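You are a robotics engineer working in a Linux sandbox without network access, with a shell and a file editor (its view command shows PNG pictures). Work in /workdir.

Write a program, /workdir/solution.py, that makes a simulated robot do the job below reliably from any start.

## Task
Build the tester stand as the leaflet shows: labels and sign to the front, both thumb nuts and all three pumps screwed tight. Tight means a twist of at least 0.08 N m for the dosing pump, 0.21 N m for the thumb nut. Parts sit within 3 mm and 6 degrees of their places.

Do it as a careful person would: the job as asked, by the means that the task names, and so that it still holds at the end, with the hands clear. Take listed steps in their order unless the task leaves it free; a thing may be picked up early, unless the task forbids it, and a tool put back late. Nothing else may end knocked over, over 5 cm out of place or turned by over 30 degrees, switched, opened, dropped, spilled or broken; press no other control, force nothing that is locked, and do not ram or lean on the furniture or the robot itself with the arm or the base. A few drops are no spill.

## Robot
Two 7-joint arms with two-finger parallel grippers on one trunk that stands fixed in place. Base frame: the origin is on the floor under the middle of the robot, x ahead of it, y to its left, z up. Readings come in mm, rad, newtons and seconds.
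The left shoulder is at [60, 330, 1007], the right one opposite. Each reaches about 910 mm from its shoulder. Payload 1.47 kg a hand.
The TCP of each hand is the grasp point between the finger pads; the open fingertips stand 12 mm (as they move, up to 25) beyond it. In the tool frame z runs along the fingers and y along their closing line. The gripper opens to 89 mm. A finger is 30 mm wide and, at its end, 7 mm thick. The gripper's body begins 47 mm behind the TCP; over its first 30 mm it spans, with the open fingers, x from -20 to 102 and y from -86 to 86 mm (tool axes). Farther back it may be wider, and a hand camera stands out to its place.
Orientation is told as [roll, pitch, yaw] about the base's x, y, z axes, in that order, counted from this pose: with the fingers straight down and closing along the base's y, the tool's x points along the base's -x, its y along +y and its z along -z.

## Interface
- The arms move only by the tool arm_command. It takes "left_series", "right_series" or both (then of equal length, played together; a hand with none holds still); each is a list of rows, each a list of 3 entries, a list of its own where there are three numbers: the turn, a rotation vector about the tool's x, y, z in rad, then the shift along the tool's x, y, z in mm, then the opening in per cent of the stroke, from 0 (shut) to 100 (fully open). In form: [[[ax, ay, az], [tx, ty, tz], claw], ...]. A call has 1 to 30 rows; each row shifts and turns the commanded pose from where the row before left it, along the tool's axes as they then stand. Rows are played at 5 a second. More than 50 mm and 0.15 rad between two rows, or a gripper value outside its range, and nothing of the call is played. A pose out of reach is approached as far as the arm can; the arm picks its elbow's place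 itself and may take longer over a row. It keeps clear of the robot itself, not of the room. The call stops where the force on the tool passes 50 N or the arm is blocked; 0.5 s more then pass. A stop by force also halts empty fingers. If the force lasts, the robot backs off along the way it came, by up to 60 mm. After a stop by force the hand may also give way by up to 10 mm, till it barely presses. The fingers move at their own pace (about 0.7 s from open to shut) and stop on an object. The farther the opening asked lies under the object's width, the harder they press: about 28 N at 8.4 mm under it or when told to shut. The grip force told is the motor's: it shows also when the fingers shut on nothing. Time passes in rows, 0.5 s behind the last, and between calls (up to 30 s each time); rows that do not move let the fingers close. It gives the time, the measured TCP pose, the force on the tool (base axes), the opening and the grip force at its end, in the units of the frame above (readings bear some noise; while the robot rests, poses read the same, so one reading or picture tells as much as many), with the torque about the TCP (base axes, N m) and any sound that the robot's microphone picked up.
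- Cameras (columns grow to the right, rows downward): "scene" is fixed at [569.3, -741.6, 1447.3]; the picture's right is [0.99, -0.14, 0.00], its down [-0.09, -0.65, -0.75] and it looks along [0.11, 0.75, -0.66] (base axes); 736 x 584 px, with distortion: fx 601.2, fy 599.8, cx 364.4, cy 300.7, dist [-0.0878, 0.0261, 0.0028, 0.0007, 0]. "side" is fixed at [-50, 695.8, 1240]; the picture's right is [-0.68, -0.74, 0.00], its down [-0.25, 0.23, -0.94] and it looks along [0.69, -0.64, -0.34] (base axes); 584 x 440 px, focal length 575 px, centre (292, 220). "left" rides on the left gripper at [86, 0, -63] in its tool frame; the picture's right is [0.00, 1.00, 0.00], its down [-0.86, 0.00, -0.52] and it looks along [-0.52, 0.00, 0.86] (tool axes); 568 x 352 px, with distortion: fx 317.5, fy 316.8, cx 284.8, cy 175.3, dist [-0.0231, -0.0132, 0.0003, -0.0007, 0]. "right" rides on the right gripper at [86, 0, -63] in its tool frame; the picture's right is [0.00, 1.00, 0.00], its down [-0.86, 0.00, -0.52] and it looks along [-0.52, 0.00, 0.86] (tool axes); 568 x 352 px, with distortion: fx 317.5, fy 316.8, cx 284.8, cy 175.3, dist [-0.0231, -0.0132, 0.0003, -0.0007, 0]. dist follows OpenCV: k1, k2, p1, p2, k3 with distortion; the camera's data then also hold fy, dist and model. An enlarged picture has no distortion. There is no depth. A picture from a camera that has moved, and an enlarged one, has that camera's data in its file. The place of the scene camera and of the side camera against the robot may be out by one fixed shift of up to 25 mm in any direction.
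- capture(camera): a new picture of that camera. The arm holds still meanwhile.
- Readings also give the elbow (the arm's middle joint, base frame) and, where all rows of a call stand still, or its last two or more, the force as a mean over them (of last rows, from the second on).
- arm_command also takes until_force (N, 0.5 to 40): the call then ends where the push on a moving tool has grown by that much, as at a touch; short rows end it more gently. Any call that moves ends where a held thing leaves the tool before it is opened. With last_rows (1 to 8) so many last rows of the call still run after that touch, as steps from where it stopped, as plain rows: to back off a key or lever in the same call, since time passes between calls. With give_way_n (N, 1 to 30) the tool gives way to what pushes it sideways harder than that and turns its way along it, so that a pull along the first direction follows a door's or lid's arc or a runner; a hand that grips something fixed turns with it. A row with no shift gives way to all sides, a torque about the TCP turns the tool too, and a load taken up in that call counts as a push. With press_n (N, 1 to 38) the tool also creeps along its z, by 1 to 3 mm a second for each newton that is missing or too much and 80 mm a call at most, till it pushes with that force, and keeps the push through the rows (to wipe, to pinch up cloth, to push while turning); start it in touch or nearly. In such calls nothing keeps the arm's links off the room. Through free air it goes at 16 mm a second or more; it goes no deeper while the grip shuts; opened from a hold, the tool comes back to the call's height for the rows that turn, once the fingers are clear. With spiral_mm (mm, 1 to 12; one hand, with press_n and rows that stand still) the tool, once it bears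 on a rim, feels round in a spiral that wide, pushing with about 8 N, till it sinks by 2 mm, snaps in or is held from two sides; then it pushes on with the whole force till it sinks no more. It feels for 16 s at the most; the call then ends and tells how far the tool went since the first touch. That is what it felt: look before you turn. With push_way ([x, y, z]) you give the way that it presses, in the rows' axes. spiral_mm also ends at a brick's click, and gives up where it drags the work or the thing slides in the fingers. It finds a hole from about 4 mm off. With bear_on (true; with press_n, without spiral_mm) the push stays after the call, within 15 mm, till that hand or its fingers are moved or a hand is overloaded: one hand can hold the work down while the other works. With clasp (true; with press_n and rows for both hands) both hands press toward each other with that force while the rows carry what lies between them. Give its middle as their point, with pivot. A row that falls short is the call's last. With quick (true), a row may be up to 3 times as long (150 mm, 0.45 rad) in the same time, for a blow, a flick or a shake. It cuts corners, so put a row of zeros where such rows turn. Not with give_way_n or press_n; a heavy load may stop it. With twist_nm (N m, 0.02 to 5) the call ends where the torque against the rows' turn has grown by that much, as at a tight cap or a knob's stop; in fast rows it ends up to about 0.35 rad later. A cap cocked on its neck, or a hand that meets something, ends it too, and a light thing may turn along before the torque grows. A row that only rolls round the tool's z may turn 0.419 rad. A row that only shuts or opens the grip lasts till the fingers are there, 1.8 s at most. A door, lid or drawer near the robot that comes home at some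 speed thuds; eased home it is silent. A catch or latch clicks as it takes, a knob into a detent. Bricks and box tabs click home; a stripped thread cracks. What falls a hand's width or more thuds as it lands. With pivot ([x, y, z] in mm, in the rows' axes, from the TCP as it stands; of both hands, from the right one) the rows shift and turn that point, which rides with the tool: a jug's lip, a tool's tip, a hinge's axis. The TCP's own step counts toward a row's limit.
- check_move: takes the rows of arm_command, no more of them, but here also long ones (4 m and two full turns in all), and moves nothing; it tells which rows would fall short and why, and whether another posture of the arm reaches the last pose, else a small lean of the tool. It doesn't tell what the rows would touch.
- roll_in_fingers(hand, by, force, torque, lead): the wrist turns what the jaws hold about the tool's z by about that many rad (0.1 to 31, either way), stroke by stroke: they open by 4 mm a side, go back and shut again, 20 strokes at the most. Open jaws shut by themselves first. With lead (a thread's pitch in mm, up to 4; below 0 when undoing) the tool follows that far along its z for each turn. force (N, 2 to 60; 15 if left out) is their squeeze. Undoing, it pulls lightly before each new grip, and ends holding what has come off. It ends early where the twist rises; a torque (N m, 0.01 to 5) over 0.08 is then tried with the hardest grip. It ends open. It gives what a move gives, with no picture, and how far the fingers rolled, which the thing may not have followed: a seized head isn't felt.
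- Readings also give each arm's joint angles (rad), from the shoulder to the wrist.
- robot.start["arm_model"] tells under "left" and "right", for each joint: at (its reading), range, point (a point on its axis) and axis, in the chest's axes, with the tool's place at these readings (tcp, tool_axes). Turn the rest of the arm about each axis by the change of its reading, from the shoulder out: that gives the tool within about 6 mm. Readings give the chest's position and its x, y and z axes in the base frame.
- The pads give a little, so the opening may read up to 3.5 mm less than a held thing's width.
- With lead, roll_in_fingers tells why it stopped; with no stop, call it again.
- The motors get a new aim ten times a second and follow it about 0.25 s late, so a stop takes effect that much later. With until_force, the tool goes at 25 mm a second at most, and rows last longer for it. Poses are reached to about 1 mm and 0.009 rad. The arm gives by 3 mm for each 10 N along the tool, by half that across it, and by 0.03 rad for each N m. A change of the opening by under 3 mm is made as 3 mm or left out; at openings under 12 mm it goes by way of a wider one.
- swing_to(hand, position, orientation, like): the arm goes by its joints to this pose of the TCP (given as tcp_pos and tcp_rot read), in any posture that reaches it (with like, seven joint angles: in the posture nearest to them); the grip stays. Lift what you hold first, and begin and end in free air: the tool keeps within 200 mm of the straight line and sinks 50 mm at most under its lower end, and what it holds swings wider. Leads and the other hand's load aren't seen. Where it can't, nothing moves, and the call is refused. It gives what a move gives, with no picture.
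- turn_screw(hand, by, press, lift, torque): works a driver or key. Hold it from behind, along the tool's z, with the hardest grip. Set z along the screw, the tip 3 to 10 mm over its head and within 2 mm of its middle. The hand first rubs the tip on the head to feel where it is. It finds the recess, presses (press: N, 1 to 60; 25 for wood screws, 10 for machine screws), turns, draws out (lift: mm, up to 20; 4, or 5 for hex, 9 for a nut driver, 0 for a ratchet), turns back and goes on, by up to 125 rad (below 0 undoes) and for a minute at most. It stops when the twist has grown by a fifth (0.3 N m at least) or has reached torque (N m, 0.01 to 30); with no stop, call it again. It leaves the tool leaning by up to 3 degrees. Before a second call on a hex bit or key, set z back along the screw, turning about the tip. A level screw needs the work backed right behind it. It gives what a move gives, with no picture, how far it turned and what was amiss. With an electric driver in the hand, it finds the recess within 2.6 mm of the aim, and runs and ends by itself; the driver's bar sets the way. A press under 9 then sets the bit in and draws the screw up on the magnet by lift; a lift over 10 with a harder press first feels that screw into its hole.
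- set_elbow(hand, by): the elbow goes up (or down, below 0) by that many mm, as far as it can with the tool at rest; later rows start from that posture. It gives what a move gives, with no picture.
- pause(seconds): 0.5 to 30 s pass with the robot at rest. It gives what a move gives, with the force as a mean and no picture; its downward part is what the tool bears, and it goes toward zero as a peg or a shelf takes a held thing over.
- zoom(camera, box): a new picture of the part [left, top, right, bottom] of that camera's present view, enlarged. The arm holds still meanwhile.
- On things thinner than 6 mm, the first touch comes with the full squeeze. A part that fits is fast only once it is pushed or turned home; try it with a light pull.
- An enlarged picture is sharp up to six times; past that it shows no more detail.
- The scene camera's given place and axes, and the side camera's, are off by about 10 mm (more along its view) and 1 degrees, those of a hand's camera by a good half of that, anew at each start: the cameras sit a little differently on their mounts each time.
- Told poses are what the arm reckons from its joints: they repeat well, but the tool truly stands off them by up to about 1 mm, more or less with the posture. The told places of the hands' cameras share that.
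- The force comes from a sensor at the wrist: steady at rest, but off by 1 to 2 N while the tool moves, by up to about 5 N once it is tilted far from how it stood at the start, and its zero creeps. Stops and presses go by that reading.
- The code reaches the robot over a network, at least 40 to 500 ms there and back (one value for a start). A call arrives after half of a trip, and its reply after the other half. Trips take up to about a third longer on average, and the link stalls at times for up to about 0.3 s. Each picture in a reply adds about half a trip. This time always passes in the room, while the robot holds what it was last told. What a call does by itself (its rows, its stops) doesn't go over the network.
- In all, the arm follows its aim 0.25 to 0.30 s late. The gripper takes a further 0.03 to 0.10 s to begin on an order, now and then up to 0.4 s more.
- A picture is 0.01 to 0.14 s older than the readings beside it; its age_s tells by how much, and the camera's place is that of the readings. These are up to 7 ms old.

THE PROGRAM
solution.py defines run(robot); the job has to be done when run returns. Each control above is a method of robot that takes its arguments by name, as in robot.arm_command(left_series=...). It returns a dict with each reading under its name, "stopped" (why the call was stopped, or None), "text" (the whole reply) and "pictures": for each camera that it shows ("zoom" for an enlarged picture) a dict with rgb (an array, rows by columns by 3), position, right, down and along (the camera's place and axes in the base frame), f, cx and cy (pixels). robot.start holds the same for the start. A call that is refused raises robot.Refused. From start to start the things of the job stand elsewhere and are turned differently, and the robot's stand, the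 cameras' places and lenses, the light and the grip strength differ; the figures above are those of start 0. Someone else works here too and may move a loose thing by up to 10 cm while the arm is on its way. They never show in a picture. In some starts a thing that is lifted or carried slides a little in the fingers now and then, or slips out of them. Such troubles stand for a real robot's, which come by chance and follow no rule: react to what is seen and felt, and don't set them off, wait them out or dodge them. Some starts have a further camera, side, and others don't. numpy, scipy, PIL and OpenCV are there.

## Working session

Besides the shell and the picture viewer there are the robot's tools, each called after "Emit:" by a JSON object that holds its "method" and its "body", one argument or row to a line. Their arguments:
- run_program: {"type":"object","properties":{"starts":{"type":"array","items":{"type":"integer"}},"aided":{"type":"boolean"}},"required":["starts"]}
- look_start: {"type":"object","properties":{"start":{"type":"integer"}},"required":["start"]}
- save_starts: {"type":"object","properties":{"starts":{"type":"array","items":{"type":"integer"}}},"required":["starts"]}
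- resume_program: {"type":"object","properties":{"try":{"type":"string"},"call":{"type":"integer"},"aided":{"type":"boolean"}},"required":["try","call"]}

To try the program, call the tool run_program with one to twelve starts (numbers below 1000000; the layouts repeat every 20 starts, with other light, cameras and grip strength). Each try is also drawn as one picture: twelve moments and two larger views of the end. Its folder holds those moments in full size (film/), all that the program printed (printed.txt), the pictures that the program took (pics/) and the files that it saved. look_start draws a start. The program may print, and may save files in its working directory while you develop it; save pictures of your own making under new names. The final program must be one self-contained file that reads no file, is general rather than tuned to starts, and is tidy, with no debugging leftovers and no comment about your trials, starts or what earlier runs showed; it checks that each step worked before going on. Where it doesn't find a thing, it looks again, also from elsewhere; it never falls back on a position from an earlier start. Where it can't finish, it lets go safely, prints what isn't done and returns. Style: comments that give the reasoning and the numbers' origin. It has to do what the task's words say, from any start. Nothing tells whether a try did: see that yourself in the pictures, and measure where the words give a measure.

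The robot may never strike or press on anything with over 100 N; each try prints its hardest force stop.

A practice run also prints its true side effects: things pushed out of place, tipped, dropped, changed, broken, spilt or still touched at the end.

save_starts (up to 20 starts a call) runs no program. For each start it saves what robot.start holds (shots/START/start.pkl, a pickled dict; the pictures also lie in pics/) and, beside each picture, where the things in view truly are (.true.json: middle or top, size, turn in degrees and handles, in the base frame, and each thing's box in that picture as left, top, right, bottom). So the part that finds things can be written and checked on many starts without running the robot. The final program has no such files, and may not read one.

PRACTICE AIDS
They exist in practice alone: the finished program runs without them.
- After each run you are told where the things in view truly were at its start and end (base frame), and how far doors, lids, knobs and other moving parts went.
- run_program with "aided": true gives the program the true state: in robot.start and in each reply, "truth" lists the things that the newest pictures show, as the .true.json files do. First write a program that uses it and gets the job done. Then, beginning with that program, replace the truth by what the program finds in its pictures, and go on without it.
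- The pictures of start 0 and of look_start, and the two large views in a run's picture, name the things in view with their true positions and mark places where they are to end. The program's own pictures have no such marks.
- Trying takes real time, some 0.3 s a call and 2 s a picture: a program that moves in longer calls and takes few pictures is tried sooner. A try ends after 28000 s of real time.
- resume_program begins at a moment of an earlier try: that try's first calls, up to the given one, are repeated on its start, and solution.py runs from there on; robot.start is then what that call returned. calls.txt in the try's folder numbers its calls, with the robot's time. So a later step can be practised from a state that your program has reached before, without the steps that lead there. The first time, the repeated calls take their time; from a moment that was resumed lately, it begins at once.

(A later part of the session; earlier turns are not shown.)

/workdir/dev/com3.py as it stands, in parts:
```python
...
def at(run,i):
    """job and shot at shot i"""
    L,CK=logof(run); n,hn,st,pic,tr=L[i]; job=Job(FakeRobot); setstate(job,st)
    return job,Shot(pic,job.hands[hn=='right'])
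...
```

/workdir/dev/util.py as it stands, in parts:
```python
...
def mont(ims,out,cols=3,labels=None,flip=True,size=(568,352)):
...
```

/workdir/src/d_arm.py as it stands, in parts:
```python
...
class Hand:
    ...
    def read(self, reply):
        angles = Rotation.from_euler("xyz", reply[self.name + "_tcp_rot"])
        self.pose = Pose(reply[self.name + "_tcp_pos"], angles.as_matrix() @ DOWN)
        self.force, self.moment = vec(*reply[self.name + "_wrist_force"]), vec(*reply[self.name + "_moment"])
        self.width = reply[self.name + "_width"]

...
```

```bash
cd /workdir && ls -t dev | head -50 | tr '\n' ' '; grep -l -i sign dev/e*.py; for f in e14 e15 e16 e17 e18; do echo "--- $f"; cat dev/$f.py; done; ls runs | tr '\n' ' '
```

```text
wrap.py ed.py e18.py com3.py b.sh v2.py mounts2.pkl v1.py com2.py e16.py e17.py e15.py e14.py e13.py e12.py lib1.py e11.py e10.py e9.py e8.py showlog.py e7.py g7.py mounts1.pkl g10.py models0.py e6.py mk.sh g9.py g8.py mounts0.pkl g5.py common.py g6.py g4.py e5.py lib0.py g3.py g2.py g1.py v0.py e4.py util.py e3.py t1.py kin.py e2.py mont.py e1.py dev/e13.py
dev/e14.py
dev/e15.py
--- e14
def run(robot):
    L,R=Hand(robot,'left'),Hand(robot,'right'); L.rest(); R.rest(); L.opening=44;R.opening=44
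    R.go(P(520,-330,1000,-180))
    # portrait of the right gripper
    R.go(P(520,-120,960,-180)); L.go(P(500,250,960,150,-20),P(500,130,900,90,-90),step=40,tag='portrait')
    for yaw,w in ((-180,88.8),(-90,88.8),(-90,44),(-90,0)):
        R.opening=w; R.go(P(520,-120,900,yaw),still=4); L.rest(); L.snap('portrait')
    L.go(P(500,250,960,150,-20)); R.go(P(520,-330,1000,-180))
    H=L
    def roll(a,tag,step=0.2,still=0,**kw):
        n=math.ceil(abs(a)/step); ps=[H.aim@Pose(R=turn(EZ*a*(i+1)/n)) for i in range(n)]
        return H.play(ps+ps[-1:]*still,tag,**kw)
    z=879; X,Y=710.5,71.5
    for k in range(6):
        y=208 if k==0 else 253
        H.go(P(X,Y,z+44,170,-5),P(X,Y,z+44,y)); H.exact(P(X,Y,z,y),tol=0.5)
        H.grip(10,'grip'); 
        r=roll(math.pi*(0.75 if k==0 else 1),'fwd',press_n=4,twist_nm=0.12)
        if r['stopped']: break
        z=H.pose.p[2]
        H.grip(44); H.go(H.aim.up(44))
    H.rest('rest')
    for k in range(10):
        r=roll(0.04,'fine',still=2)
    H.grip(44,'open'); H.go(H.aim.up(60)); H.snap('end'); H.go(P(560,250,1000,150))
    T=Pose([770,290,746]); G=Pose([0,-5,190-3],hand_axes(90,-50)); 
    def S(t,h=0): return T.up(h)@Pose(R=ry(-t))@G
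    print([round(L.stretch(g)) for g in (S(2.5),S(4,20),S(5,35),S(4)@Pose([0,0,-45]))])
    L.opening=36; pre=Pose(S(2.5).p,S(4).R)@Pose([0,0,-45]); L.go(pre.shifted([-60,0,20]),pre,still=1,tag='above'); L.snap('sign'); L.exact(S(2.5),tag='at sign'); L.grip(0,'gripped'); L.snap('signheld')
    for h,t in ((10,2.8),(20,3.3),(30,4),(40,5)):
        L.go(S(t,h),step=5,still=2,tag='lift');
    L.snap('signheld')
    T=Pose([757,0,754])
    L.go(L.aim.shifted([-20,0,0]),S(4,35).shifted([0,290,0]),S(3,35),step=30,tag='over');  L.exact(S(1.5,20),tag='hover'); L.snap('signheld')
    L.go(S(0.8,10),S(0,-2),step=2,until_force=4,tag='down'); L.rest('rest'); L.snap('signheld')
    L.grip(24,'open'); L.go(L.aim@Pose([0,0,-45]),tag='off'); L.snap('signin')
    dump()
--- e15
def run(robot):
    L,R=Hand(robot,'left'),Hand(robot,'right')
    L.swing(P(520,330,1020,150),'swingL'); R.swing(P(450,-380,1020,-150),'swingR')
    T=Pose([770,290,746]); G=Pose([0,-57,187.5],hand_axes(90,-60)); 
    def S(t,h=0): return T.up(h)@Pose(R=ry(-t))@G
    L.opening=30; pre=S(2,45); L.go(pre.shifted([-100,0,0]),pre,still=1,tag='above'); L.snap('sign'); L.go(S(0.5,15)); L.go(S(0.2),still=3,tag='at sign'); L.snap('sign'); L.grip(0,'gripped'); L.snap('signheld')
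    for h,t in ((5,0.3),(12,0.4),(20,0.8),(30,1.5),(40,3)):
        L.go(S(t,h),step=5,still=2,tag='lift');
    L.snap('signheld')
    T=Pose([757,0,754])
    L.go(L.aim.shifted([-13,0,0]),S(3,32),step=30,tag='over'); L.go(S(1.2,20),still=3,tag='hover'); L.snap('signheld')
    L.go(S(0.8,10),S(0.2,-3),step=2,until_force=4,tag='down'); L.rest('rest'); L.snap('signheld')
    L.grip(24,'open'); L.go(S(1,20),S(2,45),tag='off'); L.snap('signin')
    L.go(L.aim.shifted([-100,0,0]))
    dump()
--- e16
import pickle
def run(robot):
    LOG=[]
    H=[Hand(robot,'left'),Hand(robot,'right')]
    def snap(h,tag):
        c=robot.capture(camera=h.name)['pictures'][h.name]; LOG.append((tag,h.name,h.pose.p,h.pose.R,h.width,c))
    for h in H:
        g=h.viewpoint(vec(630,290*h.side,790),12*h.side,44,380); h.swing(g); h.move(g); snap(h,'side')
    for h in H:
        s=h.side
        for tgt,yaw,slope,d in (((690,0,770),0,33,300),((685,0,770),150,14,260),((690,20*s,770),-100,33,260)):
            g=h.viewpoint(vec(*tgt),yaw*s,slope,d)
            h.move(g); snap(h,'base')
        g=h.viewpoint(vec(640,290*s,790),100*s,25,330); h.move(h.pose.shifted([-60,0,60]),g); snap(h,'side2')
        h.move(Pose([480,380*s,1020],hand_axes(180)))
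    pickle.dump(LOG,open('log.pkl','wb'))
--- e17
def run(robot):
    rd=Hand.read
    def read(s,r):
        rd(s,r); s.r=r
    Hand.read=read
    h=Hand(robot,'right'); print(robot.start['right_joint angles'],np.round(robot.start['arm_model']['right']['axis'][0]),robot.start['arm_model']['right']['range'])
    g=h.viewpoint(vec(640,290*h.side,790),20*h.side,42,390); h.swing(g); print(h.pose,h.r['right_joint angles'],h.r['right_elbow'],h.r['text'][:300])
    g=h.viewpoint(vec(690,0,770),0,33,300); h.move(g); print(h.pose,h.r['right_joint angles'],h.r['right_elbow'],h.r['text'][:600], list(h.r.keys()))
--- e18
def run(robot):
    np.set_printoptions(precision=2,suppress=True,linewidth=200)
    h=Hand(robot,'right'); rng=np.random.default_rng(1)
    g=Pose([650,-200,900],hand_axes(180,-10)); h.swing(g)
    out=[]
    for gain,rows in ((0,1),(0,4),(1,2),(0.5,2),(0.7,1),(1,5)):
        E=[];A=[]
        for k in range(8):
            g=Pose(vec(680,-150,860)+rng.uniform(-25,25,3),hand_axes(180+rng.uniform(-20,20),-10))
            h.move(g.up(20)); h.move(g,step=10); e=[];a=[]
            for i in range(5):
                d=g.p-h.pose.p; w=turn_of(g.R@h.pose.R.T); e.append(np.linalg.norm(d[:2])); a.append(np.degrees(np.linalg.norm(w)))
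                if k==0: out.append(str((gain,rows,d,np.degrees(w))))
                if i<4: h.play([h.pose.nudged(gain*np.r_[d,w])]*rows)
            E.append(e);A.append(a)
        print(gain,rows,np.mean(E,0),np.mean(A,0))
    open('o.txt','w').write('\n'.join(out))
002_start1 003_start1 004_start1 005_start1 007_start0 008_start0 009_start1 009_start2 009_start3 009_start4 010_start0 011_start0 012_start0 013_start0 014_start0 015_start0 016_start0 017_start0 018_start0 019_start0 022_start21 022_start26 022_start30 022_start31 022_start32 022_start33 022_start34 022_start35 022_start36 022_start37 022_start38 022_start39 023_start0 024_start0 025_start0 
```

```bash
cd /workdir && cat runs/019_start0/printed.txt | cut -c1-260 | head -50; ls runs/019_start0 runs/019_start0/pics; cat runs/018_start0/printed.txt | cut -c1-220 | tail -22
```

```text
swingL       t=4.2 (520.0, 330.0, 1020.0; yaw 150.1, tilt 0.3) F[ 0.2 -0.2  0. ] M[0.03 0.02 0.  ] w=88.8 g=0.0  
swingR       t=7.1 (449.9, -380.2, 1020.2; yaw -150.1, tilt 0.2) F[-0.3  0.2  0.2] M[-0.03 -0.03  0.01] w=88.8 g=0.0  
above        t=10.9 (763.0, 232.2, 980.1; yaw 89.8, tilt 60.3) F[ 0.   1.7 -1.3] M[-0.27 -0.01 -0.05] w=30.0 g=0.1  
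at sign      t=14.1 (769.8, 232.1, 941.0; yaw 90.0, tilt 59.3) F[0.2 1.7 5.5] M[ 0.4   0.01 -0.08] w=30.0 g=0.1  
gripped      t=15.6 (770.0, 232.1, 940.6; yaw 89.9, tilt 59.1) F[-0.1  2.1  5.9] M[ 0.41  0.12 -0.08] w=4.1 g=25.6  
lift         t=17.2 (769.3, 232.5, 941.1; yaw 90.0, tilt 59.3) F[0.  3.1 0.9] M[ 0.22 -0.02 -0.03] w=4.1 g=25.6  
lift         t=18.6 (769.2, 233.2, 946.0; yaw 90.1, tilt 59.5) F[ 0.1  4.1 -2.9] M[ 0.18  0.01 -0.07] w=4.1 g=25.6  
lift         t=20.1 (767.2, 232.5, 955.3; yaw 89.9, tilt 59.3) F[ 0.5  3.9 -2.7] M[ 0.14  0.01 -0.09] w=4.1 g=25.7  
lift         t=21.8 (765.2, 233.2, 965.2; yaw 90.0, tilt 59.5) F[ 0.6  4.5 -2.5] M[ 0.18  0.   -0.09] w=4.1 g=26.0  
lift         t=23.4 (760.4, 232.3, 974.9; yaw 89.9, tilt 60.4) F[ 0.   1.8 -2.3] M[-0.35 -0.01 -0.05] w=4.1 g=25.9  
over         t=27.4 (747.7, -57.1, 975.3; yaw 89.9, tilt 60.4) F[ 0.2  1.5 -2.3] M[-0.33 -0.01 -0.06] w=4.1 g=26.1  
hover        t=28.9 (753.0, -57.9, 963.9; yaw 90.0, tilt 60.3) F[ 0.   2.1 -0.9] M[-0.27  0.   -0.03] w=4.1 g=26.1  
down         t=30.5 (753.1, -57.6, 963.8; yaw 90.0, tilt 60.3) F[ 0.   2.  -0.9] M[-0.33  0.01 -0.05] w=4.1 g=25.9 stopped in row 4 (left hand): the force on the tool changed by as much 
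rest         t=31.6 (753.2, -57.5, 963.8; yaw 90.0, tilt 60.3) F[ 0.   1.8 -1.5] M[-0.35  0.03 -0.06] w=4.1 g=26.5  
open         t=33.6 (753.2, -57.6, 963.8; yaw 90.0, tilt 60.3) F[ 0.4  1.9 -1.5] M[-0.3   0.01 -0.08] w=24.0 g=0.1  
off          t=34.8 (750.3, -57.6, 988.7; yaw 90.0, tilt 60.0) F[ 0.3  1.1 -1.2] M[-0.24  0.   -0.08] w=24.0 g=0.1  
runs/019_start0:
calls.txt
film
film.png
log.pkl
pics
printed.txt
solution.py

runs/019_start0/pics:
000_left.json
000_left.png
000_right.json
000_right.png
000_scene.json
000_scene.png
000_side.json
000_side.png
005_left.json
005_left.png
009_left.json
009_left.png
011_left.json
011_left.png
018_left.json
018_left.png
022_left.json
022_left.png
025_left.json
025_left.png
029_left.json
029_left.png
fine         t=582.9 (710.0, 71.7, 872.9; yaw -155.6, tilt 0.3) F[ 0.2 -0.3  0. ] M[0.06 0.08 0.25] w=30.8 g=28.0  
fine         t=584.1 (710.0, 71.8, 872.8; yaw -158.1, tilt 0.3) F[ 0.3 -0.3  0. ] M[0.09 0.09 0.2 ] w=30.8 g=27.8  
fine         t=585.4 (709.9, 71.6, 872.9; yaw -160.3, tilt 0.1) F[-1.5  0.5  0.4] M[0.13 0.19 0.16] w=30.8 g=28.4  
fine         t=586.6 (710.1, 71.8, 872.8; yaw -162.5, tilt 0.5) F[0.2 0.1 0. ] M[0.11 0.08 0.15] w=30.5 g=27.8  
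fine         t=587.9 (709.7, 71.9, 872.7; yaw -165.0, tilt 0.2) F[0.  0.3 0.1] M[0.17 0.1  0.11] w=30.5 g=27.7  
fine         t=589.1 (710.3, 71.6, 872.8; yaw -167.0, tilt 0.1) F[0.5 1.6 0.3] M[0.17 0.08 0.21] w=30.5 g=27.7  
fine         t=590.3 (710.0, 71.6, 872.8; yaw -169.2, tilt 0.2) F[-0.7  0.6  0.1] M[0.07 0.07 0.39] w=30.8 g=27.6  
open         t=591.4 (710.0, 71.5, 872.9; yaw -169.7, tilt 0.2) F[ 0.5 -0.5  0. ] M[0.08 0.08 0.01] w=44.3 g=0.2  
[641, 634, 631, 642]
above        t=599.0 (758.3, 319.5, 960.4; yaw 90.2, tilt 50.1) F[ 1.1  1.2 -1.3] M[-0.23  0.08 -0.15] w=36.5 g=0.1  
at sign 3    t=605.6 (761.7, 285.3, 932.5; yaw 90.2, tilt 50.0) F[ 0.7  1.  -1.2] M[-0.2   0.05 -0.11] w=36.5 g=0.0  
gripped      t=606.8 (765.2, 285.0, 932.5; yaw 90.6, tilt 50.0) F[18.9 -0.7 -1.3] M[-0.19  0.24 -0.03] w=4.3 g=26.3  
lift         t=608.7 (765.0, 285.1, 932.6; yaw 90.7, tilt 50.0) F[ 25.2  -0.1 -12.9] M[-0.31  0.19 -0.05] w=4.3 g=25.9  
lift         t=610.3 (764.7, 285.3, 933.0; yaw 90.8, tilt 49.9) F[ 36.9  -1.4 -21.8] M[-0.21  0.08 -0.12] w=4.3 g=26.4  
lift         t=612.0 (764.8, 285.6, 933.3; yaw 90.8, tilt 50.0) F[ 43.   -1.  -22.7] M[-0.16  0.03 -0.01] w=4.1 g=25.9  
lift         t=612.9 (765.1, 285.7, 933.8; yaw 90.8, tilt 49.8) F[17.1  1.  -2.8] M[-0.12  0.28 -0.28] w=4.3 g=25.9 stopped in row 2 (left hand): the force on the tool passed its limit a {'stops so far': '1, the hardest 
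over         t=614.5 (765.1, 285.6, 933.8; yaw 90.8, tilt 50.0) F[15.6  0.9 -1.5] M[-0.3   0.44 -0.38] w=4.9 g=26.3 stopped in row 2 (left hand): the force on the tool passed its limit a {'stops so far': '2, the hardest 
hover 3      t=621.3 (752.0, -4.1, 962.2; yaw 90.2, tilt 50.1) F[ 0.8  1.  -1.3] M[-0.22  0.06 -0.11] w=0.0 g=22.7  {'stops so far': '4, the hardest at 67 N'}
down         t=624.8 (757.0, -4.6, 939.6; yaw 89.6, tilt 49.8) F[ 0.5  1.1 -1.3] M[-0.23  0.04 -0.08] w=0.0 g=22.5  {'stops so far': '4, the hardest at 67 N'}
rest         t=625.9 (757.0, -4.5, 940.1; yaw 89.7, tilt 49.9) F[ 0.6  1.  -1.4] M[-0.21  0.04 -0.09] w=0.0 g=22.9  {'stops so far': '4, the hardest at 67 N'}
open         t=627.3 (756.9, -4.5, 940.0; yaw 90.1, tilt 49.9) F[ 0.7  0.8 -1.5] M[-0.21  0.05 -0.1 ] w=24.0 g=0.2  {'stops so far': '4, the hardest at 67 N'}
off          t=628.4 (756.6, 29.3, 968.8; yaw 89.9, tilt 49.9) F[ 0.6  0.6 -1.5] M[-0.2   0.05 -0.1 ] w=24.0 g=0.1  {'stops so far': '4, the hardest at 67 N'}
```

```bash
cd /workdir && cat > /tmp/a.py <<'E'
exec(open('dev/com3.py').read())
ims=[]
for i in (10,29,27,28):
    j,s=at('025_start0',i)
    ims.append(s.rgb)
mont(ims,'pics/m.png',cols=2,labels=[10,29,27,28],flip=False,size=(852,528))
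E
python3 /tmp/a.py
```

```text
(no output)
```

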